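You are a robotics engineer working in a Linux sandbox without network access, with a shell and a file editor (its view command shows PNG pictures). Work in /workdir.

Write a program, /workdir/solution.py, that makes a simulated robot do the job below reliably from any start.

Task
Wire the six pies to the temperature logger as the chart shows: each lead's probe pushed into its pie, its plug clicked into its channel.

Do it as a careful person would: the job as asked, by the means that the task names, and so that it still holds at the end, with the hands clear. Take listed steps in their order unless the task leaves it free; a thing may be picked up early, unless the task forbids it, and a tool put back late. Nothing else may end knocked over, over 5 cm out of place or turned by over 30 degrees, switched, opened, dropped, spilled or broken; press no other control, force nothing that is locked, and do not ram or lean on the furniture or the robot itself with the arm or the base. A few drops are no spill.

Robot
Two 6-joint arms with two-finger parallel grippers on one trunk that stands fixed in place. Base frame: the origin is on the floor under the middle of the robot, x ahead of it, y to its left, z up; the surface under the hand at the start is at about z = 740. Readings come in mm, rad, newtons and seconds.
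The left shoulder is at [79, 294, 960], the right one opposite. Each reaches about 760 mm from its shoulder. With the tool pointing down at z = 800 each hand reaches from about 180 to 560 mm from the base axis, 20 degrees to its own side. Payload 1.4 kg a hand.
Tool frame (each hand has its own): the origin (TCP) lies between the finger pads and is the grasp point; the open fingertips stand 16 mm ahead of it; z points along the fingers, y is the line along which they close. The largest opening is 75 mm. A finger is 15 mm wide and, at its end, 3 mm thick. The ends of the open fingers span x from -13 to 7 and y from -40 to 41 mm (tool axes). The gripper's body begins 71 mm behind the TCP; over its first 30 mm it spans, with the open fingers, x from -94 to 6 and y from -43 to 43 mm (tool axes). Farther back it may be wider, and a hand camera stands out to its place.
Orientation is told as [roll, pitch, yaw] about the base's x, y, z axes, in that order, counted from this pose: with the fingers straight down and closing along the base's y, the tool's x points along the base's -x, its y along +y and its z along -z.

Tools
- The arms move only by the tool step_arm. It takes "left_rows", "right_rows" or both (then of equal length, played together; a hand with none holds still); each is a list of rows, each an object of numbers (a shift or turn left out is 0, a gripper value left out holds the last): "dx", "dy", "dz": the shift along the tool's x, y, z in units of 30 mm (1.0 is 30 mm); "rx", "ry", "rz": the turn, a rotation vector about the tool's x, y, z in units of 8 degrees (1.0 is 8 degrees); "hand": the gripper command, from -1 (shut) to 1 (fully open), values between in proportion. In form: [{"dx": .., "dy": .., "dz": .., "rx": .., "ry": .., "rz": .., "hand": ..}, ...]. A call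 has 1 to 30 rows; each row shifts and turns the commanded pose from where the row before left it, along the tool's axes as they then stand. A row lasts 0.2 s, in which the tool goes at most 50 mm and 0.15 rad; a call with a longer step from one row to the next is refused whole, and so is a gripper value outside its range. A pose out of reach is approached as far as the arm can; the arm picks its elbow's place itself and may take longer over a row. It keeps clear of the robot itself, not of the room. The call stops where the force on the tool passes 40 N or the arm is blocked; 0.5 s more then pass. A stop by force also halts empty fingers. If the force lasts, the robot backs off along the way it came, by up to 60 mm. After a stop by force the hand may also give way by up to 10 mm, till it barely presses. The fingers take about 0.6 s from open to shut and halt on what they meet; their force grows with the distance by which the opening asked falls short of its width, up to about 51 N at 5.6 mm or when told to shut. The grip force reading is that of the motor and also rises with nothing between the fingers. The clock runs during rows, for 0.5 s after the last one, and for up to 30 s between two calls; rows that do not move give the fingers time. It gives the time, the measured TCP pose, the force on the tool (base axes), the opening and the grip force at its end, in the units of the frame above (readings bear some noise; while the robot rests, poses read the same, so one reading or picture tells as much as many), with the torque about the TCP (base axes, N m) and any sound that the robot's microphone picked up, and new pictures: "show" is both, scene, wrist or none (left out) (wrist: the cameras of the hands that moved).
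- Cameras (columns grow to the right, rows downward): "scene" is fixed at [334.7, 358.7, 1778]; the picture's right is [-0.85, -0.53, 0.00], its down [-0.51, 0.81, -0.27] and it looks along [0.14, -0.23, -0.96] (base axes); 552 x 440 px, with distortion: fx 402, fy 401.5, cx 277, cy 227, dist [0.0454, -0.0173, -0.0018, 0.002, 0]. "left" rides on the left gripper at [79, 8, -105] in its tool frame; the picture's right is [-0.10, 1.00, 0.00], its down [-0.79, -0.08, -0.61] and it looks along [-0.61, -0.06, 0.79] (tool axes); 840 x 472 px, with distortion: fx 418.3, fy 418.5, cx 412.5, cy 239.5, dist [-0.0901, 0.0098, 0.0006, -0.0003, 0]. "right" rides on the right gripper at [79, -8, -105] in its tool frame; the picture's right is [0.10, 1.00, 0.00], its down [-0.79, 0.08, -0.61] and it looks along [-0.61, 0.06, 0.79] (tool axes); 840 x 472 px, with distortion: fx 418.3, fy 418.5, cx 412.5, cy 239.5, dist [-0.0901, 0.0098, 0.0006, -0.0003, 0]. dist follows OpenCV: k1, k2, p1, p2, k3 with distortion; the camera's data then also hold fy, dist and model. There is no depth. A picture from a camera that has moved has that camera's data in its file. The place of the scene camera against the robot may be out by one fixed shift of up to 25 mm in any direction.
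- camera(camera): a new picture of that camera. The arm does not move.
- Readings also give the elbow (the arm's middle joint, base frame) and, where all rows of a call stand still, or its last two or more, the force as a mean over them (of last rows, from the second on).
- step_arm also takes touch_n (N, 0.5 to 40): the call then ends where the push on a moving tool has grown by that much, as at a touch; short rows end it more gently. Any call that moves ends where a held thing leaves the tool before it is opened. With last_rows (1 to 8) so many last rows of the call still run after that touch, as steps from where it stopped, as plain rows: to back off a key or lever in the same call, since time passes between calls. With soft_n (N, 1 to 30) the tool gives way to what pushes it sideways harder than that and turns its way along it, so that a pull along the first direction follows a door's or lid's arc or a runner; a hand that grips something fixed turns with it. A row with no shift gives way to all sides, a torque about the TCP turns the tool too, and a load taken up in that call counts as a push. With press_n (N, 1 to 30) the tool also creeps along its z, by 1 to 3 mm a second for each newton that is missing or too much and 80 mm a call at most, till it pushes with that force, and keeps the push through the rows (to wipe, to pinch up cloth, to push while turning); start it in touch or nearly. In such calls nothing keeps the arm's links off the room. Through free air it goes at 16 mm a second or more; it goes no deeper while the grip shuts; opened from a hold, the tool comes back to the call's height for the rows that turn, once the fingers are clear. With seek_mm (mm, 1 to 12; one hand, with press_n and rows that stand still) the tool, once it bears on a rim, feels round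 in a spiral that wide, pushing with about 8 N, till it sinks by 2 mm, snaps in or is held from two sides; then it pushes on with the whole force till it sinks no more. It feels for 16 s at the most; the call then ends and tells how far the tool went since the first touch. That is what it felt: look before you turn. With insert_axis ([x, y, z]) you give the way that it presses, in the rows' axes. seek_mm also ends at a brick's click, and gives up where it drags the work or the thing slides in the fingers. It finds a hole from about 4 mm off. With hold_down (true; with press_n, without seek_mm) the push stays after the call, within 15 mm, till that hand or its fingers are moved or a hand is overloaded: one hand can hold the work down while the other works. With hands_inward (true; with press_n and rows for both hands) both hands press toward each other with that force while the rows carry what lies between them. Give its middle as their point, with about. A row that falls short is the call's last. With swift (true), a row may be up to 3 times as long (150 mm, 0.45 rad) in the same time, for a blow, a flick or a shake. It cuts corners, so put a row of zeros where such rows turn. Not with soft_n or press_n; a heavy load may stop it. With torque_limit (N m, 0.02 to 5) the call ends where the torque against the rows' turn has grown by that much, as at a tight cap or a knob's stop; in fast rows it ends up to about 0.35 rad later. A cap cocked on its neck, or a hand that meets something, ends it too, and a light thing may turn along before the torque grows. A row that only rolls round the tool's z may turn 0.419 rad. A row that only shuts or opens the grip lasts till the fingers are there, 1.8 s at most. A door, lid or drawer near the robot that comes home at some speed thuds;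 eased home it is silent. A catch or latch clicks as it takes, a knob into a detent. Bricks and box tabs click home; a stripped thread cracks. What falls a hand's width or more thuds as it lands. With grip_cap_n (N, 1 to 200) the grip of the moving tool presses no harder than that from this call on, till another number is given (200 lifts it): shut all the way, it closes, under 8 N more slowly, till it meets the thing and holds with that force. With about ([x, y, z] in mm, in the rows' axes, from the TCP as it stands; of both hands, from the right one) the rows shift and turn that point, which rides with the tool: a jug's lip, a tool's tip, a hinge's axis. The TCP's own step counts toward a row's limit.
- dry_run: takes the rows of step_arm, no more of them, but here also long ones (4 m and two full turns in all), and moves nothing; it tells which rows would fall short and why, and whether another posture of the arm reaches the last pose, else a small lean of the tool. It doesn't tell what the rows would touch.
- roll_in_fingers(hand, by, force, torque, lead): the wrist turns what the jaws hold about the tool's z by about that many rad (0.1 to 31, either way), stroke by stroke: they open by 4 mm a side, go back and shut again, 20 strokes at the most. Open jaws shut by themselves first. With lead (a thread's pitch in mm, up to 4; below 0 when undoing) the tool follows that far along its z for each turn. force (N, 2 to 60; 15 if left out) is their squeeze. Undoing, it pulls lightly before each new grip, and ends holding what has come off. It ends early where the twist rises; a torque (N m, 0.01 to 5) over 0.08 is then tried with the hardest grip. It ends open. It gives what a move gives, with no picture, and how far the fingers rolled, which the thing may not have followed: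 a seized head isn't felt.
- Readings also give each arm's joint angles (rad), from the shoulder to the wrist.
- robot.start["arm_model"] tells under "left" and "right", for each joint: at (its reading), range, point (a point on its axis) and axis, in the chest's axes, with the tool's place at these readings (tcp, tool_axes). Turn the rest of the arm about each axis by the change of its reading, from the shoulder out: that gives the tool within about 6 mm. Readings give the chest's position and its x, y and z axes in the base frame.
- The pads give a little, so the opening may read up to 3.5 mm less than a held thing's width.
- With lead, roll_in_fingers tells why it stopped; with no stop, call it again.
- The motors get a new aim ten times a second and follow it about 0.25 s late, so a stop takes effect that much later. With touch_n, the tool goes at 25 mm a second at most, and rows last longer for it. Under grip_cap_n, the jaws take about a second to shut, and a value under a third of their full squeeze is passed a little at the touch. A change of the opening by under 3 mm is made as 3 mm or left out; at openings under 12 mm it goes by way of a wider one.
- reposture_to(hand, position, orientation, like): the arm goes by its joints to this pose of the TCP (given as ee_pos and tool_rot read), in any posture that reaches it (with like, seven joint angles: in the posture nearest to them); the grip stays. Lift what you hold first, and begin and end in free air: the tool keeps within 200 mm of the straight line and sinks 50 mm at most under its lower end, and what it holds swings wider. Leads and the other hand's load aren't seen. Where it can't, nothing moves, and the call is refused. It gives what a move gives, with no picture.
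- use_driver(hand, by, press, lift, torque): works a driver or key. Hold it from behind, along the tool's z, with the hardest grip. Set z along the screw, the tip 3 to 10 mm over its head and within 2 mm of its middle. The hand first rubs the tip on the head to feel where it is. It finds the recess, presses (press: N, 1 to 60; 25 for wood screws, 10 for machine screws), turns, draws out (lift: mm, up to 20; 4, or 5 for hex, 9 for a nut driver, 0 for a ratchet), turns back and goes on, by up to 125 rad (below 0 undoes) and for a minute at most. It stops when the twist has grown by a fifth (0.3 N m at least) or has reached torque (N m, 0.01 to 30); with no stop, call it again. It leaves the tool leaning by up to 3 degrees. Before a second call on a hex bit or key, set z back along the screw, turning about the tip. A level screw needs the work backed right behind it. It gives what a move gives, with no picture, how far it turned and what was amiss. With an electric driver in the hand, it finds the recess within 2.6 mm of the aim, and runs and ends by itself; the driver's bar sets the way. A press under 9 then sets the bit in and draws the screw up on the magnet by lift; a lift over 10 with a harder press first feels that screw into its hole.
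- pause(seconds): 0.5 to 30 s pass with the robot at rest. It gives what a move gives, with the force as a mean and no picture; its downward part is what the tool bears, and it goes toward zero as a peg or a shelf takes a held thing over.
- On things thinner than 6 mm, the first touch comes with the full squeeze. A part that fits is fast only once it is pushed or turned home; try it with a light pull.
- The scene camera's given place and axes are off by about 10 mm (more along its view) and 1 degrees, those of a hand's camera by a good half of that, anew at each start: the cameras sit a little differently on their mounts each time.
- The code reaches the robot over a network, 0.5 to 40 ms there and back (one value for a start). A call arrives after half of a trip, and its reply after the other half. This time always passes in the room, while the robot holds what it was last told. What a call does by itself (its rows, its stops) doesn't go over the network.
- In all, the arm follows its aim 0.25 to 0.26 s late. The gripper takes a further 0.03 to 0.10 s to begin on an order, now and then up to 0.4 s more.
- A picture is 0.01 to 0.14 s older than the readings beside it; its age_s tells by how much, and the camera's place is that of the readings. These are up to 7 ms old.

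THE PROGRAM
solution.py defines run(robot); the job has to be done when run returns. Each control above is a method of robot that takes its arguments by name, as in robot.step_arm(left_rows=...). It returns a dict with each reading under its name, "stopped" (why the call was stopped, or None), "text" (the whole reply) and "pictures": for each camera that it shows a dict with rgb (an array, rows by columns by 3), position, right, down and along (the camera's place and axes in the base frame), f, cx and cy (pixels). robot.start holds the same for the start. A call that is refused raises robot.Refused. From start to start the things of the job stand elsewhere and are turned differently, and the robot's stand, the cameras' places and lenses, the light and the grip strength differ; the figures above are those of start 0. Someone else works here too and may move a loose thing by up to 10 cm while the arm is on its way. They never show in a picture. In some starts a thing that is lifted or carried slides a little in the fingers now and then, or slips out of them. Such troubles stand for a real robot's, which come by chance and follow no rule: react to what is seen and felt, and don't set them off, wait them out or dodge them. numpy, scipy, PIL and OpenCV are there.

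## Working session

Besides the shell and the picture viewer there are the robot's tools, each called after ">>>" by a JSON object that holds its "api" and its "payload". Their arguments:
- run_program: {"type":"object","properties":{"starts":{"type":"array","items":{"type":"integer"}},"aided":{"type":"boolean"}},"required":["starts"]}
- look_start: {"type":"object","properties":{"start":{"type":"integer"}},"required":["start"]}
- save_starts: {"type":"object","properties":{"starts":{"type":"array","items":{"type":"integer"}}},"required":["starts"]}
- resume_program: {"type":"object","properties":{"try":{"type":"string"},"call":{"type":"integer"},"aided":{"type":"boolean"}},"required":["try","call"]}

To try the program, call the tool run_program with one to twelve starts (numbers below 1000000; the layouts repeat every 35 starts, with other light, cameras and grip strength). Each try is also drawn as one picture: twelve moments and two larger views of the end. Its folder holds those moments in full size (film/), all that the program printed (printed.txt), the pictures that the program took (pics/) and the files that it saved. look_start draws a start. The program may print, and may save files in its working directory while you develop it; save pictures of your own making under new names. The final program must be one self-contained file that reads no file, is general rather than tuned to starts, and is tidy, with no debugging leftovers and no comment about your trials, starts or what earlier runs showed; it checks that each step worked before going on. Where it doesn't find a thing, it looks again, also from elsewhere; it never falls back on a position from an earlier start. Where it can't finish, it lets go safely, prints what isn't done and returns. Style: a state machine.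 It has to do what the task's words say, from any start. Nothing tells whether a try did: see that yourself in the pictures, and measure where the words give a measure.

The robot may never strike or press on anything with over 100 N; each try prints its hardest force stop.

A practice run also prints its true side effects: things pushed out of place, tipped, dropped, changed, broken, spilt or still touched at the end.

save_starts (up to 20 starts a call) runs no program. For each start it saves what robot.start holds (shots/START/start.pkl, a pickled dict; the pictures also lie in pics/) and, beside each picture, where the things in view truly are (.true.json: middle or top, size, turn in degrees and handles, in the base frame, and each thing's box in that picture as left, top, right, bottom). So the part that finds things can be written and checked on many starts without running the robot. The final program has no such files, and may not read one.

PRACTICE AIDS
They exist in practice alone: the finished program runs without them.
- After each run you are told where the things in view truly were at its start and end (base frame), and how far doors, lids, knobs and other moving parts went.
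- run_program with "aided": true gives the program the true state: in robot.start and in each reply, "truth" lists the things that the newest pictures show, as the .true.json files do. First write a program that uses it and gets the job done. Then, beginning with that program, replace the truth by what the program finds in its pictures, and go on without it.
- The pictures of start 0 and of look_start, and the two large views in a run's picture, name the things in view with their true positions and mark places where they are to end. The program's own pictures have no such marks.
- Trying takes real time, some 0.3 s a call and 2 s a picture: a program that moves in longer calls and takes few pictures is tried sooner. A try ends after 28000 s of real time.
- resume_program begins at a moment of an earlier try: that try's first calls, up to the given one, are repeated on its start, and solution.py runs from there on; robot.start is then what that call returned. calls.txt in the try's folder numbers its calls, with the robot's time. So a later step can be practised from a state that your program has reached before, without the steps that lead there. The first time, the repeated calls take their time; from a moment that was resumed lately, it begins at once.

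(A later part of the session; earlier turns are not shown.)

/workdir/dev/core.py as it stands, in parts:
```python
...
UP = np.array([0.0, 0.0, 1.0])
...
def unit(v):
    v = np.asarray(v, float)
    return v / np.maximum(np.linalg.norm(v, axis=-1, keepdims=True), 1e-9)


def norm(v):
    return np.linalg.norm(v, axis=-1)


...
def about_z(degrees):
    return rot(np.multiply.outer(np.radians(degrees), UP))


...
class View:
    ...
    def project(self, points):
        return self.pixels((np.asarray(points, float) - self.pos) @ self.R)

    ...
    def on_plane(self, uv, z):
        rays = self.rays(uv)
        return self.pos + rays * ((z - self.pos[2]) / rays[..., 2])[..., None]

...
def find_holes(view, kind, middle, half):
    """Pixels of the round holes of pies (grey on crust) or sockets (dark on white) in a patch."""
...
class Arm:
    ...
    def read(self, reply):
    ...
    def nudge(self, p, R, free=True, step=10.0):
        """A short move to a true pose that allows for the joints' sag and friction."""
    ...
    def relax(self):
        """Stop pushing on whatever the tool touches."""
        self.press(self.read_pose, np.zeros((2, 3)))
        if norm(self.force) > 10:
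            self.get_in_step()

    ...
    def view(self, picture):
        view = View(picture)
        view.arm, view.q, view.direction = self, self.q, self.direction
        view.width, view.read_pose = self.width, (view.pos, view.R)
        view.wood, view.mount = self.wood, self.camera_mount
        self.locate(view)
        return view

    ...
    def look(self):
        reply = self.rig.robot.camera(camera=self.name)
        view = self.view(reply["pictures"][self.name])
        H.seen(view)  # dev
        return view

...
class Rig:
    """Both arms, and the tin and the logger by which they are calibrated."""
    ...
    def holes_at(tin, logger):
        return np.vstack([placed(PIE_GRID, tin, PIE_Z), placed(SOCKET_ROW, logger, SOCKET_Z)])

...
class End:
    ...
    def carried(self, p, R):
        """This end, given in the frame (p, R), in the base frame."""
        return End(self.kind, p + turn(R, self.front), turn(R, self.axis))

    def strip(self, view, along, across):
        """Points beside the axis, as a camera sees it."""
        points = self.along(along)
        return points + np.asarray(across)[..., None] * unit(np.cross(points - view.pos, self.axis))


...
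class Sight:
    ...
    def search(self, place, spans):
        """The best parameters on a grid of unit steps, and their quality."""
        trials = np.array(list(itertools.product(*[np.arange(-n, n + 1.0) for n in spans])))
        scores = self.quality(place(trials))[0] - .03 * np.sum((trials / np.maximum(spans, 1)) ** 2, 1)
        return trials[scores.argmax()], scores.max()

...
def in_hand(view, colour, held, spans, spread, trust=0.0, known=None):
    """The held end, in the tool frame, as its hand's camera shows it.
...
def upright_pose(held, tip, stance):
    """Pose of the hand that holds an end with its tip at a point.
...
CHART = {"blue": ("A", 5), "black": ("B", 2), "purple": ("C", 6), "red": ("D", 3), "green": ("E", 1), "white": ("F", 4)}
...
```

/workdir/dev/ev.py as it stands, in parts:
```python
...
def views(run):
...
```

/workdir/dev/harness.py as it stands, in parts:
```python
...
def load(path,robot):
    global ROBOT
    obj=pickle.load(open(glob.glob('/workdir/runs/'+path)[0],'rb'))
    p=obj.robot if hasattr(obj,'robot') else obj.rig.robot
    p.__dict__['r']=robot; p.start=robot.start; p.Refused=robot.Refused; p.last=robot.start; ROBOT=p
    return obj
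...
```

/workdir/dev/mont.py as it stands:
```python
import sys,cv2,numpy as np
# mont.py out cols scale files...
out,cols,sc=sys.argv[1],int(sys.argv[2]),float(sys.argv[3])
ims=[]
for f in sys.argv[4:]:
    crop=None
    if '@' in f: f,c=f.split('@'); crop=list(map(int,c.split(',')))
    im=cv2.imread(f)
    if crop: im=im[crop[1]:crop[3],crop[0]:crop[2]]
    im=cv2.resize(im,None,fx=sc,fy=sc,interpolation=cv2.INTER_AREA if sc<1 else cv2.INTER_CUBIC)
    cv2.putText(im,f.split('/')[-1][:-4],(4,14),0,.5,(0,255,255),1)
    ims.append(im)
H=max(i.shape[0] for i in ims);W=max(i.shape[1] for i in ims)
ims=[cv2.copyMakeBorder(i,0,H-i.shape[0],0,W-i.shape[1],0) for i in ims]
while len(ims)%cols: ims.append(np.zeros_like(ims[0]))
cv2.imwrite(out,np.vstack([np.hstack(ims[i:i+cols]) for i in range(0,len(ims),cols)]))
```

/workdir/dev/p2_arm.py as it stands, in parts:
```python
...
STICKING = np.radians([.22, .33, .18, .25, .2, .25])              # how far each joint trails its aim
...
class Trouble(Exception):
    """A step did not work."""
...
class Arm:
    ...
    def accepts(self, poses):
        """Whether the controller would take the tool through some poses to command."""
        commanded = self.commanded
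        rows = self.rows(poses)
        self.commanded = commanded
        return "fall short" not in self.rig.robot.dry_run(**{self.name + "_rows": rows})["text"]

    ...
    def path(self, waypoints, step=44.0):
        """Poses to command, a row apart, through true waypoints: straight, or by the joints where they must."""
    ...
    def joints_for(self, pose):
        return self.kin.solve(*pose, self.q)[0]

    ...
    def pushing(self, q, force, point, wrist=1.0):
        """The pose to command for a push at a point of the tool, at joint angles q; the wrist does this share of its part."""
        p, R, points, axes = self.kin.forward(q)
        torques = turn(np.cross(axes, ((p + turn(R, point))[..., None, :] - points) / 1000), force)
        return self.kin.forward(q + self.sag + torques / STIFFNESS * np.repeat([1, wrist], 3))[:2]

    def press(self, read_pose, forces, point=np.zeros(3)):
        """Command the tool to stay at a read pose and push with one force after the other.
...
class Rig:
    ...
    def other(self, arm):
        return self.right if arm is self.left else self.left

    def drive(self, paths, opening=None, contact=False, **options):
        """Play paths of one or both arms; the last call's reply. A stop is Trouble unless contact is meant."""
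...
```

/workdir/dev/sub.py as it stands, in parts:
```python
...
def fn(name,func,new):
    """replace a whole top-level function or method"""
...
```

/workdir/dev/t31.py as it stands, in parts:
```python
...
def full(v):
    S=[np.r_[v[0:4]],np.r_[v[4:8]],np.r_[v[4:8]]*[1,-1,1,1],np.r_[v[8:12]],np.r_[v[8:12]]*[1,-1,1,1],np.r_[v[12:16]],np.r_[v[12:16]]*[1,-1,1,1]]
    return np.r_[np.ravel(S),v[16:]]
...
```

View /workdir/o.png

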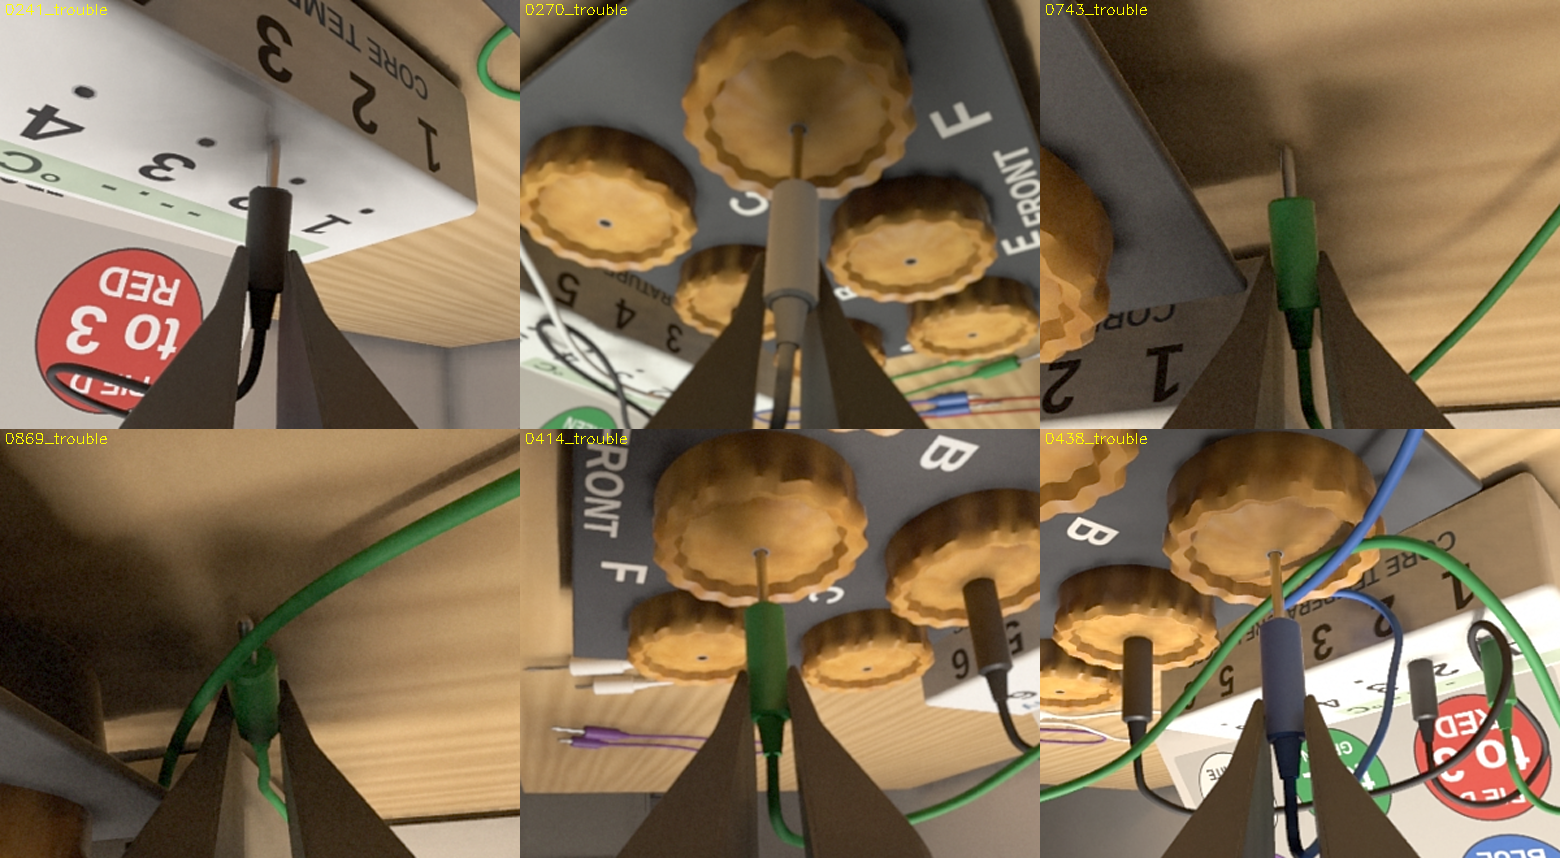

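```bash
cd /workdir; grep -E "MOVED|match|TROUBLE|holes ([6-9]|1[01]) |STATE.*(choose)" runs/027_start48/log.txt | cut -c1-150; echo; grep -E "MOVED|match" runs/027_start{35,41,46,47,50,51,56,61,62,69}/log.txt | cut -c15-150 | awk '{print}' | grep -v "match.*\[ *-\?[01]\.[05]\? \+-\?[01]\.[05]\? \+0\. *\]"; ls runs/027_start48/dbg | grep over
```

```text
[63 63] STATE choose cpu6
[131 124] STATE choose cpu9 [385.0, 90.0, 798.0] 0
[165 158] holes 7 {7: [-2.0, -1.3]}
[167 160] holes 7 {7: [-1.9, -0.1], 8: [-1.3, 0.3], 9: [-0.9, 0.5]}
[188 180] STATE choose cpu13 [479.0, 189.0, 807.0] 1
[269 252] TROUBLE the white probe does not snap in
[296 282] STATE choose cpu17 [364.0, -141.0, 746.0] 90
[358 338] STATE choose cpu20 [303.0, 8.0, 798.0] 0
[392 372] TROUBLE the held white plug is not seen from the side
[405 388] STATE choose cpu24 [318.0, -130.0, 746.0] 90
[446 427] holes 9 {9: [-2.5, 1.6], 10: [-2.4, 1.9]}
[448 429] holes 9 {8: [-1.3, 2.5]}
[459 439] holes 9 {8: [-1.1, -0.4]}
[473 451] holes 9 {8: [-1.4, 0.2]}
[484 461] holes 9 {8: [-2.9, 0.8], 10: [-2.4, 1.3]}
[495 471] holes 9 {8: [-0.6, -0.9], 10: [-0.4, -0.6]}
[518 490] STATE choose cpu28 [483.0, 117.0, 807.0] 0
[555 526] holes 11 {10: [-1.6, 1.5], 11: [-1.4, 1.4]}
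[557 527] holes 11 {10: [-1.2, 2.9], 11: [-1.0, 2.5]}
[584 549] STATE choose cpu30 [486.0, 45.0, 807.0] 1
[649 607] STATE choose cpu33 [387.0, 3.0, 851.0] 1
[688 644] holes 6 {8: [0.6, -2.5]}
[693 648] holes 6 {8: [-0.4, -1.5]}
[695 649] holes 6 {8: [0.6, -1.6]}
[742 682] TROUBLE the green plug does not snap in
[764 706] match tin [-0.1  1.5  3. ] 0.76 here 0.75
[767 709] STATE choose cpu37 [342.0, 338.0, 747.0] 86
[804 746] holes 6 {8: [1.2, -1.8]}
[809 750] holes 6 {8: [0.0, -0.4]}
[811 751] holes 6 {8: [1.9, -1.3]}
[868 791] TROUBLE the green plug does not snap in
[890 815] match tin [1.5 1.5 0. ] 0.77 here 0.77
[893 818] STATE choose cpu41 [327.0, 348.0, 746.0] 90
[963 879] STATE choose cpu44 [305.0, 90.0, 798.0] 0
[1027 935] STATE choose cpu47 [385.0, 173.0, 798.0] 0
[1061 971] holes 10 {8: [2.7, -0.8], 10: [2.0, -1.0]}
[1063 972] holes 10 {10: [2.4, -1.1]}
[1073 981] holes 10 {10: [2.0, -0.1]}
[1097 1001] STATE choose cpu50 [485.0, 82.0, 807.0] 1
[1166 1062] STATE choose cpu53 [303.0, 172.0, 798.0] 0

35/log.txt:[317 300] match logger [-4.9 -8.8 -3. ] 0.34 here 0.00
35/log.txt:[1001 950] match tin [-1.4  1.6  0. ] 0.76 here 0.76
35/log.txt:[1003 951] MOVED logger [-10.5   0.8   4.6] [4, 5]
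41/log.txt:[718 663] match tin [-0.1  1.5  0. ] 0.60 here 0.60
41/log.txt:[776 710] match tin [-1.5 -0.1  0. ] 0.67 here 0.67
41/log.txt:[778 712] match logger [-3.  -0.1  0. ] 0.53 here 0.49
41/log.txt:[806 738] match tin [-1.5 -0.1  0. ] 0.67 here 0.67
41/log.txt:[808 740] match logger [-4.4 -1.6  0. ] 0.53 here 0.42
41/log.txt:[848 780] match tin [-0.1  1.5  0. ] 0.62 here 0.62
41/log.txt:[971 888] match tin [-0.1  1.5  0. ] 0.67 here 0.67
41/log.txt:[973 889] match logger [-3.  -0.1  0. ] 0.49 here 0.44
41/log.txt:[1001 915] match tin [-1.6  1.4  0. ] 0.66 here 0.66
41/log.txt:[1003 916] match logger [-3.   1.4  0. ] 0.50 here 0.47
46/log.txt:[610 572] match tin [-1.6  3.   0. ] 0.69 here 0.68
46/log.txt:[688 635] match logger [-35.4  59.4   6. ] 0.45 here 0.03
46/log.txt:[688 635] MOVED logger [-35.9  59.7   6. ] [4]
46/log.txt:[896 824] match tin [-3.   1.4  0. ] 0.71 here 0.71
46/log.txt:[898 826] match logger [-0.2  1.5  0. ] 0.49 here 0.49
47/log.txt:[168 161] match logger [ 14.3 -10.    0. ] 0.53 here -0.04
47/log.txt:[168 161] MOVED logger [14.1 -9.  -0.9] [2, 3, 4, 5]
47/log.txt:[264 245] match logger [-12.8   8.6   0. ] 0.62 here -0.04
47/log.txt:[264 245] MOVED logger [-12.6   7.6   0.8] [0, 1, 3, 4, 5]
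47/log.txt:[739 676] match tin [0.1 3.  0. ] 0.71 here 0.70
47/log.txt:[811 738] match tin [0.1 3.  0. ] 0.64 here 0.63
47/log.txt:[874 796] match logger [-1.5  0.1  0. ] 0.41 here 0.41
47/log.txt:[987 898] match tin [0.1 1.5 0. ] 0.71 here 0.71
47/log.txt:[989 899] match logger [ 1.1 36.   0. ] 0.48 here 0.46
47/log.txt:[1030 941] match logger [-2.9  1.7  0. ] 0.41 here 0.38
47/log.txt:[1106 1011] match tin [-2.9  1.6  0. ] 0.63 here 0.63
47/log.txt:[1174 1070] match logger [-3.   0.2  0. ] 0.29 here 0.27
50/log.txt:[642 598] match tin [-1.7  2.9  0. ] 0.64 here 0.64
51/log.txt:[850 765] match tin [ 1.5 -3.   0. ] 0.62 here 0.62
51/log.txt:[1052 950] match tin [ 0. -3.  0.] 0.72 here 0.72
56/log.txt:[645 601] match tin [-1.4  3.   0. ] 0.67 here 0.67
56/log.txt:[906 834] match tin [-1.4  3.   0. ] 0.71 here 0.71
56/log.txt:[908 836] match logger [ 111.4 -115.1   -3. ] 0.51 here 0.37
56/log.txt:[908 836] MOVED logger [ 111.4 -115.1   -3. ] []
61/log.txt:[897 826] match logger [1.6 3.  0. ] 0.43 here 0.42
62/log.txt:[365 339] match tin [-3.3  2.7  0. ] 0.67 here 0.65
62/log.txt:[462 422] match tin [-1.3 -1.6  0. ] 0.77 here 0.77
62/log.txt:[505 463] match tin [-1.8  2.8  0. ] 0.69 here 0.68
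62/log.txt:[576 524] match logger [-3.1  1.3  0. ] 0.33 here 0.31
62/log.txt:[776 710] match tin [-2.7 -3.3  0. ] 0.66 here 0.65
62/log.txt:[970 884] match tin [-1.2 -3.1  0. ] 0.63 here 0.62
62/log.txt:[1008 915] match tin [-1.5 -0.2  0. ] 0.70 here 0.70
62/log.txt:[1010 916] match logger [-0.1  1.5  0. ] 0.43 here 0.43
69/log.txt:[1058 994] match tin [-81.    2.9   0. ] 0.59 here 0.56
69/log.txt:[1128 1058] match logger [-2.9  1.8  0. ] 0.46 here 0.44
0293_over.png
0295_over.png
0402_over.png
0404_over.png
0764_over.png
0766_over.png
0890_over.png
0892_over.png
```

```bash
cd /workdir; awk '{n=substr($1,2)+0} n>=683 && n<=706' runs/027_start48/log.txt | cut -c1-140; awk '{n=substr($1,2)+0} n>=800 && n<=822' runs/027_start48/log.txt | cut -c1-140; awk '{n=substr($1,2)+0} n>=160 && n<=177' runs/027_start47/log.txt | cut -c1-140;  R=runs/027_start; python3 dev/mont.py o.png 4 1 ${R}48/dbg/{0688_hand,0695_aim,0804_hand,0811_aim}.png
```

```text
[683 638] nudge right asked 17.7 left [ 0.5 -0.1  2.6] F [-0.3 -2.2  0.3]
[684 638] watch [-0.2  1.3  9.2] swing 32.2 q0.67 seen1.00 w10.4
[685 642] STATE green_plug_hover cpu36
[685 642] stance [-10.9   0. ] merit 1.00
[688 644] in hand [ 0.3 -0.2  9.5] swing 31.7 skew -0.2 farther 4.0 q0.74 seen0.76 w10.4 needle 0.00
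[688 644] holes 6 {8: [0.6, -2.5]}
[690 646] stance [-10.9   0. ] merit 1.00
[693 648] in hand [ 0.1 -0.2 10. ] swing 31.8 skew -0.1 farther 3.2 q0.74 seen0.76 w10.4 needle 0.38
[693 648] holes 6 {8: [-0.4, -1.5]}
[693 648] STATE green_plug_enter cpu36
[694 649] nudge left asked 15.1 left [-0.7 -1.5 -1.6] F [ 1.  -0.1  0.9]
[695 649] in hand [ 0.1 -0.2  9.8] swing 32.4 skew -0.0 farther 0.3 q0.71 seen0.75 w10.4 needle 0.00
[695 649] holes 6 {8: [0.6, -1.6]}
[696 650] nudge left asked 11.0 left [0.7 0.5 2.3] F [-1.2  1.   0.5]
[697 651] nudge left asked 4.8 left [-0.9 -1.1  0.1] F [0.3 0.5 1.3]
[697 651] touch [ 1.   1.1 -3.1] [0.3 0.5 1.3]
[699 654] stir 22.1 [-19.8   3.3 -18.3] [0.1 0.8 0.3]
[701 655] sink 34.8 [-13.6   1.3 -12.4] [-0.9  1.8  6.7]
[701 655] STATE green_plug_push cpu36
[703 656] press 12 depth 35.4 [-0.8  0.2 -0.7] [-2.1  1.6 13.7] None False
[705 657] press 16 depth 35.9 [-1.3 -0.1 -1.2] [-2.1  1.8 16.7] None False
[800 739] watch [-0.1  1.1  8.4] swing 40.6 q0.82 seen1.00 w10.4
[801 744] STATE green_plug_hover cpu39
[801 744] stance [-10.9   0. ] merit 1.00
[804 746] in hand [ 0.2 -0.1  8.6] swing 43.4 skew -0.1 farther 2.3 q0.68 seen0.78 w10.4 needle 0.00
[804 746] holes 6 {8: [1.2, -1.8]}
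[806 748] stance [-10.9   0. ] merit 1.00
[809 750] in hand [-0.5 -0.2  9.8] swing 44.2 skew -0.2 farther 4.7 q0.69 seen0.78 w10.4 needle 0.00
[809 750] holes 6 {8: [0.0, -0.4]}
[809 750] STATE green_plug_enter cpu40
[810 751] nudge left asked 14.1 left [ 0.5 -1.2 -1.4] F [-1.   0.3  0.9]
[811 751] in hand [-0.5 -0.2  9.9] swing 44.3 skew -0.2 farther 2.9 q0.68 seen0.78 w10.4 needle 0.50
[811 751] holes 6 {8: [1.9, -1.3]}
[812 752] nudge left asked 10.4 left [-0.4  0.3 -0.9] F [-0.5 -0.9  0.5]
[813 753] nudge left asked 7.9 left [ 1.4  0.2 -0.9] F [-0.4  1.2  0.7]
[813 753] touch [-1.4 -0.4 -2.1] [-0.4  1.2  0.7]
[815 756] stir 27.1 [-27.2   2.3 -24.1] [ 0.7 -0.4  0.3]
[817 757] sink 54.2 [-33.6   7.4 -26.6] [-1.8  1.7  1.3]
[817 757] STATE green_plug_push cpu40
[819 758] press 12 depth 55.3 [-1.   1.  -1.1] [-1.   0.6 15.8] None False
[821 759] press 16 depth 55.8 [-1.5  0.5 -1.6] [-1.2 -0.3 18.9] None False
[161 152] nudge left asked 13.1 left [ 2.2 -0.6  3.1] F [-0.3  1.5 -1.3]
[162 152] watch [-5.8 -1.2 10.6] swing 40.4 q0.63 seen1.00 w10.3
[163 156] STATE black_plug_hover cpu14
[163 156] stance [45.7  0. ] merit 0.95
[166 159] in hand [-1.4  0.  10.9] swing 42.7 skew 0.1 farther 7.5 q0.81 seen0.69 w10.3 needle 0.00
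[166 159] holes 7 {}
[168 161] match logger [ 14.3 -10.    0. ] 0.53 here -0.04
[168 161] MOVED logger [14.1 -9.  -0.9] [2, 3, 4, 5]
[168 161] stance [34.2  0. ] merit 1.00
[171 163] in hand [-2.2  0.1 12.3] swing 43.9 skew -0.2 farther 5.2 q0.83 seen0.70 w10.3 needle 0.00
[171 163] holes 7 {6: [-6.0, 0.3], 7: [-5.4, 1.0]}
[171 163] STATE black_plug_enter cpu15
[172 164] nudge right asked 15.1 left [-0.3 -0.  10.1] F [-6.6 -3.7 -0.7]
[173 164] in hand [-2.2  0.2 12.5] swing 44.0 skew -0.1 farther 3.4 q0.84 seen0.69 w10.3 needle 0.00
[173 164] holes 7 {7: [-9.3, 3.6], 8: [-8.7, 4.1]}
[174 166] nudge right asked 5.1 left [-1.7 -0.1  1.7] F [ 5.8  3.9 -0.2]
[175 166] nudge right asked 1.8 left [-0.5 -0.6  1.3] F [0.  0.2 0.4]
[176 167] nudge right asked 4.7 left [-3.6 -1.1 -3.8] F [ 1.   1.5 -0.1]
[176 167] touch [4.1 1.5 0.9] [ 1.   1.5 -0.1]
```

View /workdir/o.png

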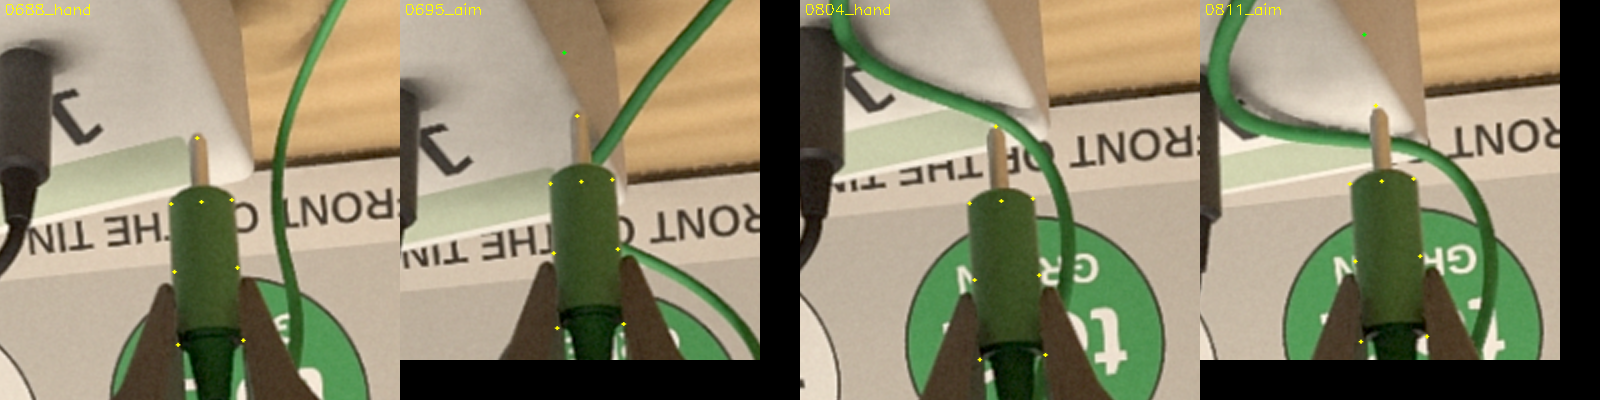

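```bash
cd /workdir; cat > dev/t42.py <<'E'
import re,glob,sys,numpy as np
kind=sys.argv[2]
for d in sorted(glob.glob(f'runs/{sys.argv[1]}_start*')):
    cur=None
    for l in open(d+'/log.txt'):
        m=re.search(r'STATE (\w+)_%s_push'%kind,l)
        if m: cur=[d[-2:],m[1][:3]]; continue
        if cur is None: continue
        m=re.search(r'press (\S+) depth (\S+)',l)
        if m and float(m[1])>=4: cur.append(f"{float(m[1]):.0f}:{float(m[2]):.0f}"+('*' if l.strip().endswith('True') else '')+('!' if 'stopped' in l else ''))
        if 'STATE choose' in l or 'recover' in l: print(*cur[:15],re.findall(r'(\d+)\.0\] (\d+)',l)); cur=None
E
python3 dev/t42.py 027 probe | sed "s/[][()']//g"
```

```text
35 bla 4:16 8:17 12:29* 16:30* 4:27* 798, 0
35 whi 4:14 8:15 12:18 16:29* 20:31* 10:30* 4:28* 798, 0
35 pur 4:16 8:17 12:29* 16:32* 4:31* 857, 2
41 bla 4:21 8:28 12:35* 16:37* 4:33* 798, 0
41 whi 4:14 8:16 12:19 16:22 20:34* 24:37* 12:33* 4:31* 798, 0
41 pur 4:19 8:22 12:23 16:35* 20:37* 10:35* 4:33* 858, 1
41 gre 4:20 8:23 12:32* 16:34* 4:32* 798, 0
41 blu 4:20 8:22 12:30 16:32* 20:33* 10:32* 4:29* 802, 0
41 red 4:17 8:19 12:20 16:27 20:33* 24:38* 12:32* 4:32* 798, 1
45 bla 4:11 8:12 12:16 16:26 20:39* 24:43* 12:36* 4:33* 798, 0
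45 whi 4:20 8:22 12:29 16:36* 20:38* 10:34* 4:33* 798, 0
45 pur 4:16 8:20 12:32 16:36* 20:39* 10:34* 4:32* 
45 gre 4:10 8:10 12:11 16:12 4:10 4:11 8:11 12:12 16:13 4:11 4:13 8:15 12:16 798, 1
45 blu 4:13 8:15 12:17 16:21 20:28 24:36* 28:40* 14:34* 4:32* 798, 1
45 red 4:13 8:14 12:16 16:21 20:28 24:34* 28:37* 14:32* 4:30* 798, 0
46 bla 4:20 8:22 12:32 16:35* 20:38* 10:34* 4:32* 798, 0
46 whi 4:16 8:20 12:28 16:34* 20:36* 10:34* 4:33* 798, 0
46 pur 4:17 8:19 12:22 16:34* 20:37* 10:34* 4:32* 
46 gre 4:16 8:18 12:21 16:29 20:34* 24:39* 12:33* 4:32* 798, 0
46 blu 4:12 8:15 12:19 16:22 20:31 24:36 28:39* 32:31*! 4:31* 801, 1
46 red 4:12 8:12 12:16 16:19 20:26 24:34* 28:38* 14:33* 4:32* 798, 1
47 bla 4:20 8:20 12:35* 16:38* 4:34* 798, 0
47 whi 4:19 8:22 12:26 16:38* 20:42* 10:37* 4:35* 798, 0
47 pur 4:19 8:21 12:25 16:36* 20:41* 10:36* 4:33* 843, 1
47 gre 4:13 8:14 12:20 16:25 20:36* 24:43* 12:35* 4:33* 798, 0
47 blu 4:23 8:31* 12:34* 4:32* 798, 0
47 red 4:17 8:19 12:24 16:34* 20:38* 10:33* 4:32* 798, 0
48 bla 4:10 8:11 12:13 16:22 20:36* 24:41* 12:34* 4:32* 798, 0
48 whi 4:10 8:10 12:10 16:11 4:10 4:10 8:10 12:11 16:11 4:10 4:10 8:10 12:11 823, 5
48 whi 4:17 8:19 12:26 16:33* 20:35* 10:32* 4:31* 798, 0
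48 pur 4:14 8:19 12:23 16:27 20:37* 24:42* 12:36* 4:34* 851, 1
48 gre 4:18 8:20 12:25 16:34* 20:37* 10:33* 4:33* 798, 0
48 blu 4:18 8:21 12:29 16:33* 20:33* 10:32* 4:32* 798, 0
48 red 4:14 8:16 12:18 16:25 20:32* 24:36* 12:32* 4:31* 798, 0
50 bla 4:18 8:20 12:25 16:37* 20:41* 10:36* 4:34* 798, 0
50 whi 4:16 8:19 12:22 16:28 20:36* 24:40* 12:33* 4:31* 798, 0
50 pur 4:19 8:22 12:29 16:34* 20:37* 10:33* 4:31* 831, 90
50 gre 4:20 8:22 12:30 16:35* 20:37* 10:34* 4:34* 798, 0
50 blu 4:13 8:20 12:27 16:35* 20:37* 10:34* 4:33* 798, 0
50 red 4:17 8:20 12:26 16:32* 20:35* 10:32* 4:32* 798, 0
51 bla 4:18 8:20 12:22 16:34* 20:37* 10:33* 4:32* 798, 0
51 gre 4:12 8:13 12:13 16:14 4:12 4:12 8:13 12:14 16:14 4:13 4:13 8:14 12:14 818, 2
51 gre 4:12 8:13 12:14 16:14 4:13 4:14 8:14 12:15 16:16 4:15 4:15 8:16 12:21 798, 0
51 blu 4:19 8:21 12:29 16:33* 20:34* 10:33* 4:32* 798, 0
51 red 4:13 8:14 12:14 16:15 4:14 4:15 8:16 12:16 16:19 20:28 24:36* 28:32*! 4:33* 798, 0
51 whi 4:16 8:20 12:21 16:26 20:35* 24:40* 12:35* 4:33* 798, 0
56 bla 4:18 8:20 12:24 16:35* 20:38* 10:35* 4:33* 798, 0
56 whi 4:16 8:20 12:22 16:30 20:35* 24:40* 12:34* 4:33* 798, 0
56 pur 4:15 8:16 12:16 16:17 20:30 24:37* 28:41* 14:34* 4:32* 798, 1
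56 gre 4:18 8:21 12:25 16:34* 20:37* 10:33* 4:32* 798, 0
56 blu 4:13 8:14 12:15 16:21 20:32 24:42* 28:44* 14:35* 4:32* 798, 0
56 red 4:17 8:20 12:22 16:32* 20:34* 10:33* 4:32* 798, 1
61 bla 4:18 8:20 12:31 16:36* 20:38* 10:35* 4:34* 798, 0
61 gre 4:18 8:21 12:28 16:34* 20:35* 10:33* 4:32* 798, 0
61 blu 4:10 8:10 12:22 16:34* 20:36* 10:34* 4:33* 798, 0
61 red 4:18 8:20 12:29 16:35* 20:37* 10:34* 4:33* 798, 0
61 whi 4:17 8:18 12:20 16:31* 20:34* 10:31* 4:30* 798, 0
61 pur 4:14 8:17 12:20 16:24 20:36* 24:42* 12:35* 4:33* 
62 bla 4:20 8:23 12:32* 16:33* 4:32* 798, 0
62 gre 4:14 8:18 12:21 16:32 20:36* 24:42* 12:33* 4:31* 798, 0
62 blu 4:10 8:11 12:12 16:13 4:10 4:10 8:11 12:12 16:14 4:11 4:11 8:12 12:12 822, 4
62 blu 4:12 8:17 12:22 16:31 20:35 24:40 28:29*! 4:30* 800, 1
62 red 4:18 8:20 12:26 16:34* 20:36* 10:32* 4:31* 798, 0
62 whi 4:16 8:18 12:24 16:31* 20:32* 10:31* 4:30* 798, 0
62 pur 4:11 8:13 12:15 16:22 20:33* 24:39* 12:33* 4:32* 832, 89
69 bla 4:18 8:20 12:22 16:36* 20:41* 10:36* 4:33* 798, 0
69 whi 4:13 8:16 12:20 16:22 20:35* 24:42* 12:35* 4:33* 798, 0
69 pur 4:19 8:20 12:24 16:36* 20:40* 10:35* 4:34* 
69 gre 4:14 8:17 12:20 16:24 20:36* 24:41* 12:35* 4:33* 798, 0
69 blu 4:14 8:17 12:20 16:32 20:36* 24:42* 12:35* 4:33* 798, 0
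69 red 4:13 8:16 12:20 16:23 20:32 24:39* 28:40* 14:34* 4:32* 798, 0
```

```bash
cd /workdir; cat > dev/t43.py <<'E'
import re,glob,sys,subprocess
out=[]
for spec in sys.argv[2:]:
    s,name=spec.split(':'); d=f'runs/{sys.argv[1]}_start{s}'
    L=open(d+'/log.txt').read()
    n=int(re.findall(r'\[(\d+) \d+\] STATE %s_release'%name,L)[-1])
    f=lambda kind,sel: sel([x for x in sorted(glob.glob(d+f'/dbg/*_{kind}.png')) if (int(x.split('/')[-1][:4])>n)==(kind=='left')])
    out+=[f('aim',lambda a:a[-1]),f('left',lambda a:a[0])+'@240,0,600,360']
subprocess.run(['python3','dev/mont.py','o.png','4','1.1']+out)
E
python3 dev/t43.py 027 41:blue_probe 46:blue_probe 62:blue_probe 45:blue_plug 51:red_plug 62:green_plug
```

```text
(no output)
```

View /workdir/o.png

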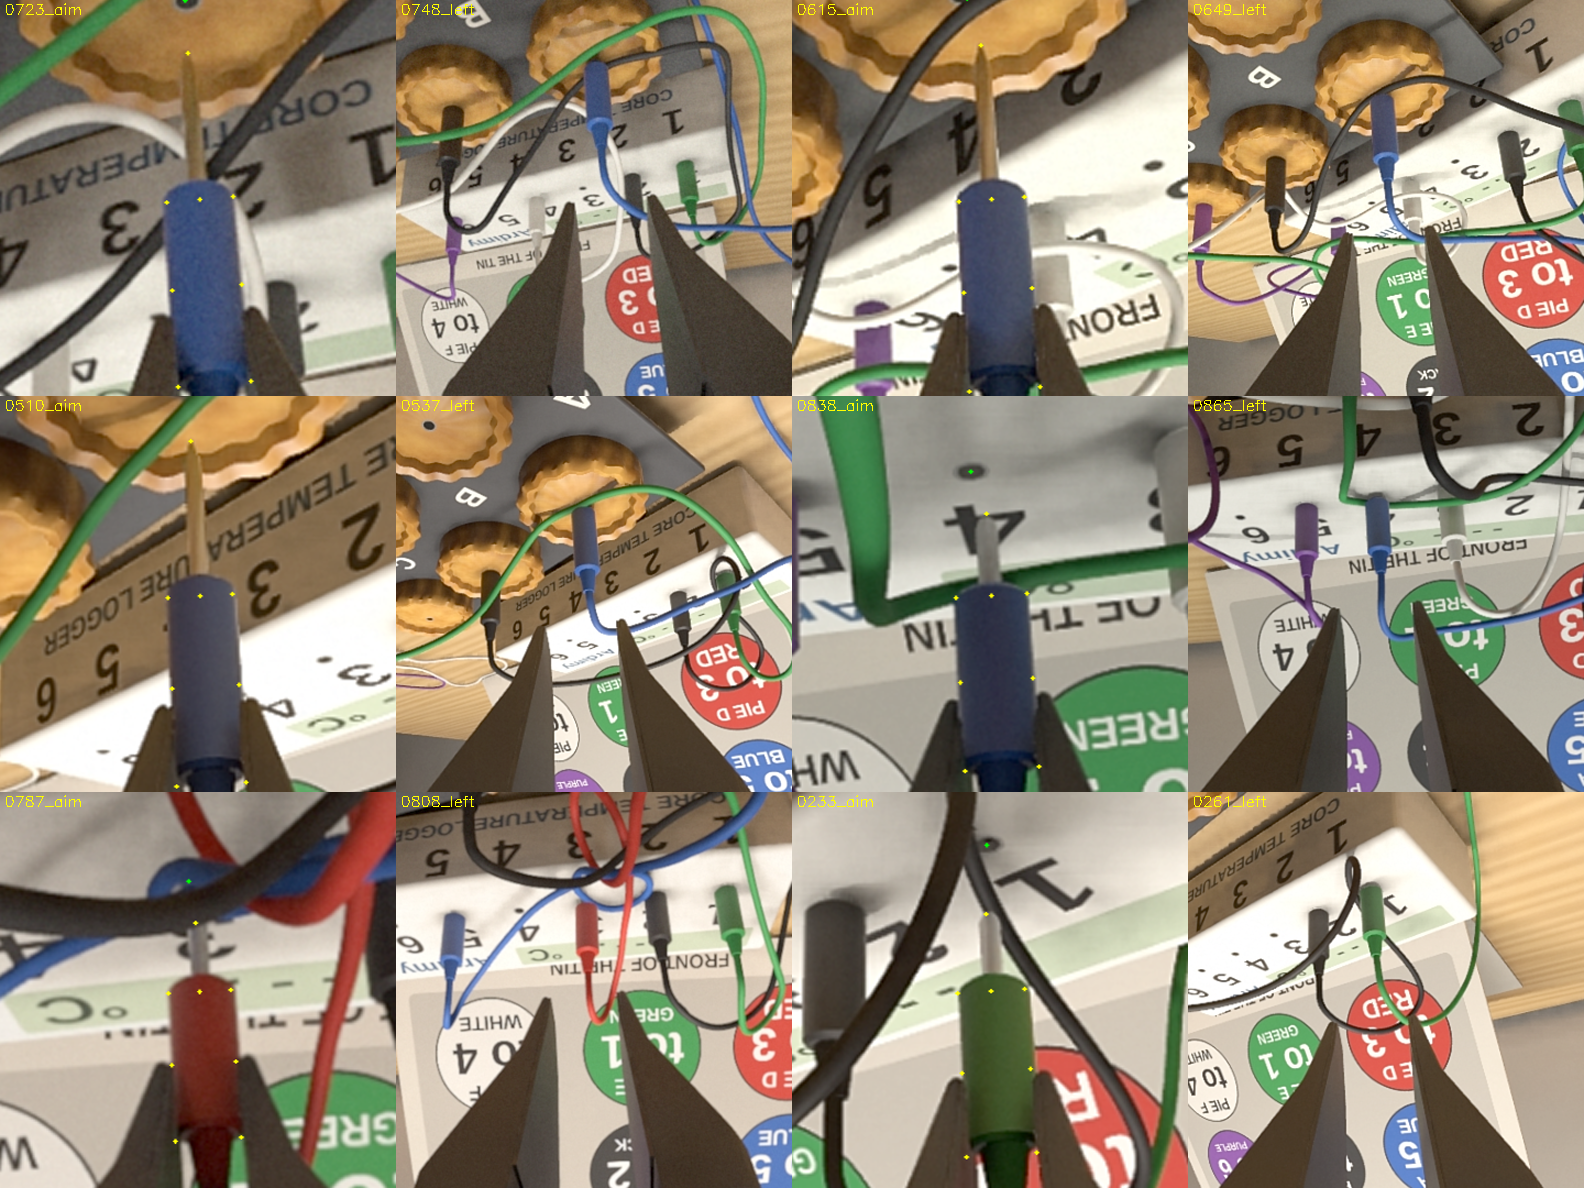

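```bash
cd /workdir; cp -r dev old4
ls runs/027_start35/ck | sort -n | head -9 | tr '\n' ' '; ls runs/027_start47/ck | grep enter | sort -n | head -3 | tr '\n' ' '; ls runs/027_start51/ck | grep enter | sort -n | head -3 | tr '\n' ' '; cat dev/sub.py dev/build.py
python3 - <<'E'
import sys; sys.path.insert(0,'/workdir/dev'); from sub import *
fn('p2','press','''    def press(self, read_pose, forces, point=np.zeros(3)):
        """Command the tool to stay at a read pose, or pass through several, and push with one force after the other.

        Such a command lies far beyond the tool, and must not be one that the controller would cut short."""
        q = self.joints_for(read_pose)
        if q.ndim > 1:
            q = q + STICKING * np.tanh(np.diff(q, axis=0, prepend=[self.joints_for(self.read_pose)]) / .0005)
        for wrist in (1, .85, .7, .5, .25):
            poses = list(zip(*self.pushing(q, np.asarray(forces), point, wrist)))
            if not np.any(forces) or self.accepts(poses):
                if wrist < 1: H.log("wrist", wrist)  # dev
                return self.rig.drive({self: poses}, contact=True)
        raise Trouble("the %s arm has no room to push" % self.name)
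''')
E
python3 dev/build.py; grep -n -A14 "def press" dev/p2_arm.py | head -20
```

```text
65_black_probe_seek.pkl 65_choose.pkl 69_black_probe_approach.pkl 72_black_probe_pick.pkl 81_black_probe_swing.pkl 94_black_probe_hover.pkl 97_black_probe_enter.pkl 193_black_probe_recover.pkl 211_black_probe_retreat.pkl 105_black_probe_enter.pkl 171_black_plug_enter.pkl 300_black_plug_enter.pkl 102_black_probe_enter.pkl 168_black_plug_enter.pkl 252_green_plug_enter.pkl def sub(name,*pairs):
    import glob
    f=glob.glob(f'/workdir/dev/{name}_*.py')[0]; s=open(f).read()
    for a,b in zip(pairs[::2],pairs[1::2]):
        assert s.count(a)==1,(name,s.count(a),a)
        s=s.replace(a,b)
    open(f,'w').write(s)
def fn(name,func,new):
    """replace a whole top-level function or method"""
    import glob,re
    f=glob.glob(f'/workdir/dev/{name}_*.py')[0]; s=open(f).read()
    m=re.search(r'^( *)def '+func+r'\(',s,re.M); ind=m.group(1)
    e=re.search(r'\n\n+(?= {0,%d}[^ \n])'%len(ind),s[m.start():])
    end=m.start()+e.start() if e else len(s.rstrip('\n'))
    open(f,'w').write(s[:m.start()]+new.strip('\n')+s[end:])
import glob,sys
src=''.join(open(f).read() for f in sorted(glob.glob('/workdir/dev/p[0-9]*.py')))
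open('/workdir/dev/core.py','w').write(src)
clean=''.join(l for l in src.splitlines(True) if not l.rstrip().endswith('# dev'))
open('/workdir/dev/clean.py','w').write(clean)
compile(clean,'clean','exec')
if 'final' in sys.argv: open('/workdir/solution.py','w').write(clean)
186:    def press(self, read_pose, forces, point=np.zeros(3)):
187-        """Command the tool to stay at a read pose, or pass through several, and push with one force after the other.
188-
189-        Such a command lies far beyond the tool, and must not be one that the controller would cut short."""
190-        q = self.joints_for(read_pose)
191-        if q.ndim > 1:
192-            q = q + STICKING * np.tanh(np.diff(q, axis=0, prepend=[self.joints_for(self.read_pose)]) / .0005)
193-        for wrist in (1, .85, .7, .5, .25):
194-            poses = list(zip(*self.pushing(q, np.asarray(forces), point, wrist)))
195-            if not np.any(forces) or self.accepts(poses):
196-                if wrist < 1: H.log("wrist", wrist)  # dev
197-                return self.rig.drive({self: poses}, contact=True)
198-        raise Trouble("the %s arm has no room to push" % self.name)
199-
200-    def relax(self):
```

```bash
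cd /workdir; cat > dev/x1.py <<'E'
import sys; sys.path.insert(0,'/workdir/dev')
from core import *
import harness as H
def offset_seen(top,view,tip,expected,reach=14):
    px=find_holes(view,top.kind,expected,(reach+12,reach+12))
    if not len(px): return None
    pts=view.on_plane(px,tip[2]); k=norm(view.on_plane(px,expected[2])-expected).argmin()
    if norm(view.on_plane(px,expected[2])[k]-expected)>reach: return None
    return pts[k]-tip
def track(job,D,mu,W):
    rig,arm,task=job.rig,job.arm,job.task
    held,hole,stance=job.held,job.hole,job.stance; top=rig.tops[task.hole//6]
    u=about_z(stance[0])[:,0]; v=about_z(stance[0])[:,1]
    start=hole+(9 if task.kind=='probe' else 6)*u+(0 if task.kind=='probe' else 8)*v
    over=lambda h: upright_pose(held,start+h*UP,stance)
    arm.nudge(*over(12)); arm.nudge(*over(4)); arm.nudge(*over(-3),free=False)
    arm.press(arm.read_pose,[-D*UP]*2,held.tip)
    def d():
        tip=held.carried(*arm.pose).tip; o=offset_seen(top,arm.look(),tip,hole)
        return (np.full(3,np.nan) if o is None else -o)@np.c_[u,v], tip
    d0,t0=d(); print(f'D{D} mu{mu} W{W} start',d0,t0-start,arm.force)
    n=10; k=np.arange(1,n+1)
    path=np.outer(-.5*k,u)+np.outer(W*np.sin(k*np.pi/2),v)
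    p,R=arm.read_pose
    q=arm.joints_for((p+path,R)); q=q+STICKING*np.tanh(np.diff(q,axis=0,prepend=[arm.joints_for(arm.read_pose)])/.0005)
    F=-D*UP+mu*D*unit(np.diff(path,axis=0,prepend=[np.zeros(3)]))
    poses=list(zip(*arm.pushing(q,F,held.tip)))
    T=[];Rd=[]
    for pose in poses:
        rig.drive({arm:[pose]},contact=True); x,t=d(); T.append(x-d0); Rd.append(np.r_[(t-t0)@np.c_[u,v],t[2]-t0[2],arm.force[2]])
    T=np.array(T);Rd=np.array(Rd)
    print(' true along',T[:,0],'\n read along',Rd[:,0],'\n true acr  ',T[:,1],'\n read acr  ',Rd[:,1],'\n z',Rd[:,2],'\n F',Rd[:,3])
    arm.relax(); arm.nudge(arm.pose[0]+8*UP,arm.pose[1],free=False)
E
cat > solution.py <<'E'
import sys; sys.path.insert(0,'/workdir/dev')
from x1 import *
def run(robot):
    job=H.load('027_start35/ck/97_black_probe_enter.pkl',robot)
    for D,mu,W in((3,.3,2.5),(3,0,2.5),(2,.3,2.5),(4,.3,2.5)): track(job,D,mu,W)
E
```

```text
(no output)
```

>>> {"api": "resume_program", "payload": {"try": "027_start35", "call": 97, "aided": true}}

```text
start 35: the program ran to its end; ended at 147 s after 112 calls; force stops 0; side effects: lg black lead probe is still touched; lg black lead is still touched; picture: runs/028_start35/film.png
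truly, at the start (base frame, mm): red lead middle [533.0, 528.0, 743.0]; red probe middle [404.0, 489.0, 746.0], turned -65.0 degrees; red plug middle [426.0, 457.0, 746.0], turned -65.0 degrees; blue lead middle [609.0, 324.0, 743.0]; blue probe middle [493.0, 390.0, 746.0], turned -112.0 degrees; blue plug middle [485.0, 353.0, 746.0], turned -112.0 degrees; green lead middle [584.0, 234.0, 743.0]; green probe middle [461.0, 289.0, 746.0], turned -106.0 degrees; green plug middle [457.0, 250.0, 746.0], turned -106.0 degrees; black lead middle [498.0, -160.0, 743.0]; black probe middle [372.0, -112.0, 746.0], turned -103.0 degrees; black plug middle [370.0, -150.0, 746.0], turned -103.0 degrees; white lead middle [580.0, -225.0, 743.0]; white probe middle [446.0, -222.0, 746.0], turned -83.0 degrees; white plug middle [456.0, -260.0, 746.0], turned -83.0 degrees; purple lead middle [537.0, -385.0, 743.0]
truly, at the end (base frame, mm): red lead middle [533.0, 528.0, 743.0]; red probe middle [404.0, 489.0, 746.0], turned -65.0 degrees; red plug middle [426.0, 457.0, 746.0], turned -65.0 degrees; blue lead middle [609.0, 324.0, 743.0]; blue probe middle [493.0, 390.0, 746.0], turned -112.0 degrees; blue plug middle [485.0, 353.0, 746.0], turned -112.0 degrees; green lead middle [584.0, 234.0, 743.0]; green probe middle [461.0, 289.0, 746.0], turned -106.0 degrees; green plug middle [457.0, 250.0, 746.0], turned -106.0 degrees; black lead middle [499.0, 22.0, 803.0]; black probe middle [473.0, 84.0, 834.0], turned -59.0 degrees; black plug middle [395.0, -121.0, 749.0], turned -17.0 degrees; white lead middle [580.0, -225.0, 743.0]; white probe middle [446.0, -222.0, 746.0], turned -83.0 degrees; white plug middle [456.0, -260.0, 746.0], turned -83.0 degrees; purple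 lead middle [537.0, -385.0, 743.0]
D3 mu0.3 W2.5 start [10.4 -0.8] [ 3.7 -2.7  0.4] [-1.5 -0.5  1.1]
 true along [-0.7 -0.8 -0.9 -0.6 -1.1 -1.4 -1.2 -1.7 -2.4 -2.2] 
 read along [-1.3 -0.7 -0.6 -1.5 -1.8 -1.6 -1.7 -2.5 -2.7 -2.2] 
 true acr   [-0.2 -2.2 -3.5 -3.  -3.1 -3.1 -4.3 -4.3 -4.1 -4.1] 
 read acr   [ 3.2  2.1  0.2  0.7  0.7 -0.1 -1.1 -1.9 -0.2 -0.5] 
 z [-1.6 -1.  -1.  -0.6 -1.2 -1.3 -1.  -1.7 -1.7 -1.5] 
 F [1.8 1.8 1.7 2.8 3.3 2.1 2.  2.6 3.5 3.5]
D3 mu0 W2.5 start [10.1 -2.4] [ 2.9 -2.4  0.6] [-1.1 -0.1  2.8]
 true along [-0.1  0.2  0.3 -0.1 -0.2  0.   0.1 -0.   0.1  0.2] 
 read along [ 0.2  0.2  0.3 -0.2 -0.3 -0.4 -0.3  0.  -0.7 -0.6] 
 true acr   [ 0.7  0.2  0.3  0.1 -0.1  0.1 -0.1  0.  -0.  -0.1] 
 read acr   [-0.8 -0.1  1.6  0.4  0.4  1.   0.1  2.5  1.8  1.8] 
 z [ 0.4  0.3  0.2 -1.  -0.7 -1.  -0.9 -0.9 -1.7 -2.3] 
 F [3.5 2.6 2.  3.8 2.8 5.9 5.3 3.4 2.1 3. ]
D2 mu0.3 W2.5 start [10.5 -5.5] [ 3.9 -2.1  0.8] [0.7 0.1 3.9]
 true along [-0.1 -0.1 -0.  -0.3 -0.  -0.8 -1.1 -1.3 -0.6 -0.8] 
 read along [-0.3  0.1  0.1 -0.1  0.  -1.1 -1.3 -1.8 -1.4 -1.6] 
 true acr   [ 0.4  0.3  0.4  0.7  0.2  0.2 -0.6 -0.1 -0.5 -1.1] 
 read acr   [ 2.  -2.3  1.5  0.7 -1.  -1.6 -2.1 -1.6 -1.4 -2.6] 
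 z [ 0.   0.2  0.2  0.2  0.7 -1.5 -1.1 -1.8 -1.9 -1.7] 
 F [1.5 3.3 1.9 0.  1.7 0.4 1.5 3.3 2.6 3.4]
D4 mu0.3 W2.5 start [10.1  0.8] [ 2.8 -2.5  0.4] [0.4 0.5 6.1]
 true along [ 0.6  0.6  0.3  0.3 -0.2  0.1  0.3 -0.   0.   0.4] 
 read along [-0.2  0.3  0.3 -0.4 -0.5 -0.7 -0.3 -1.  -1.1 -0.5] 
 true acr   [ 0.4 -0.2 -0.1  0.3 -0.   0.1 -0.6 -0.5 -0.2 -0.7] 
 read acr   [3.5 3.2 1.6 3.3 3.1 2.9 3.4 3.  5.2 2.8] 
 z [-0.3 -0.4  0.1 -0.6 -1.5 -2.3 -1.7 -2.7 -2.5 -2. ] 
 F [4.2 4.9 4.3 3.  3.7 2.7 2.2 2.2 3.8 3.9]
```

```bash
cd /workdir; cat > dev/t44.py <<'E'
import sys; sys.path.insert(0,'dev')
from ev import *
import re
from multiprocessing import Pool
def one(run):
    misses={int(f.split('/')[-1][:4]) for f in glob.glob(f'runs/{run}/dbg/*_miss.png')}
    out=[]
    if not misses: return out
    for v in views(run):
        if v.n in misses:
            load(v); c,k=v.tag.split('_')[:2]; pie,ch=CHART[c]; idx='ABCDEF'.index(pie) if k=='probe' else 5+ch
            hole=Rig.holes_at(v.tin,v.logger)[idx]
            px=find_holes(v,'pie' if k=='probe' else 'socket',hole,(26,26))
            im=(255*(v.rgb[...,::-1]/255.)**.7).astype(np.uint8); u=v.project(hole).astype(int)
            im=cv2.resize(im,None,fx=2,fy=2,interpolation=cv2.INTER_CUBIC)
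            for p in px:
                dist=norm(v.on_plane(p,hole[2])-hole)
                cv2.circle(im,tuple(((p+.5)*16-4).astype(int).tolist()),16,(0,255,0) if dist<11 else (0,0,255),-1,cv2.LINE_AA,3)
            im=cv2.copyMakeBorder(im,70,70,70,70,0)[2*u[1]+15:2*u[1]+125,2*u[0]+10:2*u[0]+130].copy()
            cv2.putText(im,f'{run[9:]}.{v.n}',(2,10),0,.35,(0,255,255),1); out.append(im)
    return out
ims=sum(Pool(4).map(one,[r.split('/')[-1] for r in sorted(glob.glob('runs/027*'))]),[])
ims=[i for i in ims if i.shape==(110,120,3)]
while len(ims)%13: ims.append(ims[0]*0)
cv2.imwrite('o.png',np.vstack([np.hstack(ims[i:i+13]) for i in range(0,len(ims),13)]))
E
python3 dev/t44.py
```

```text
(no output)
```

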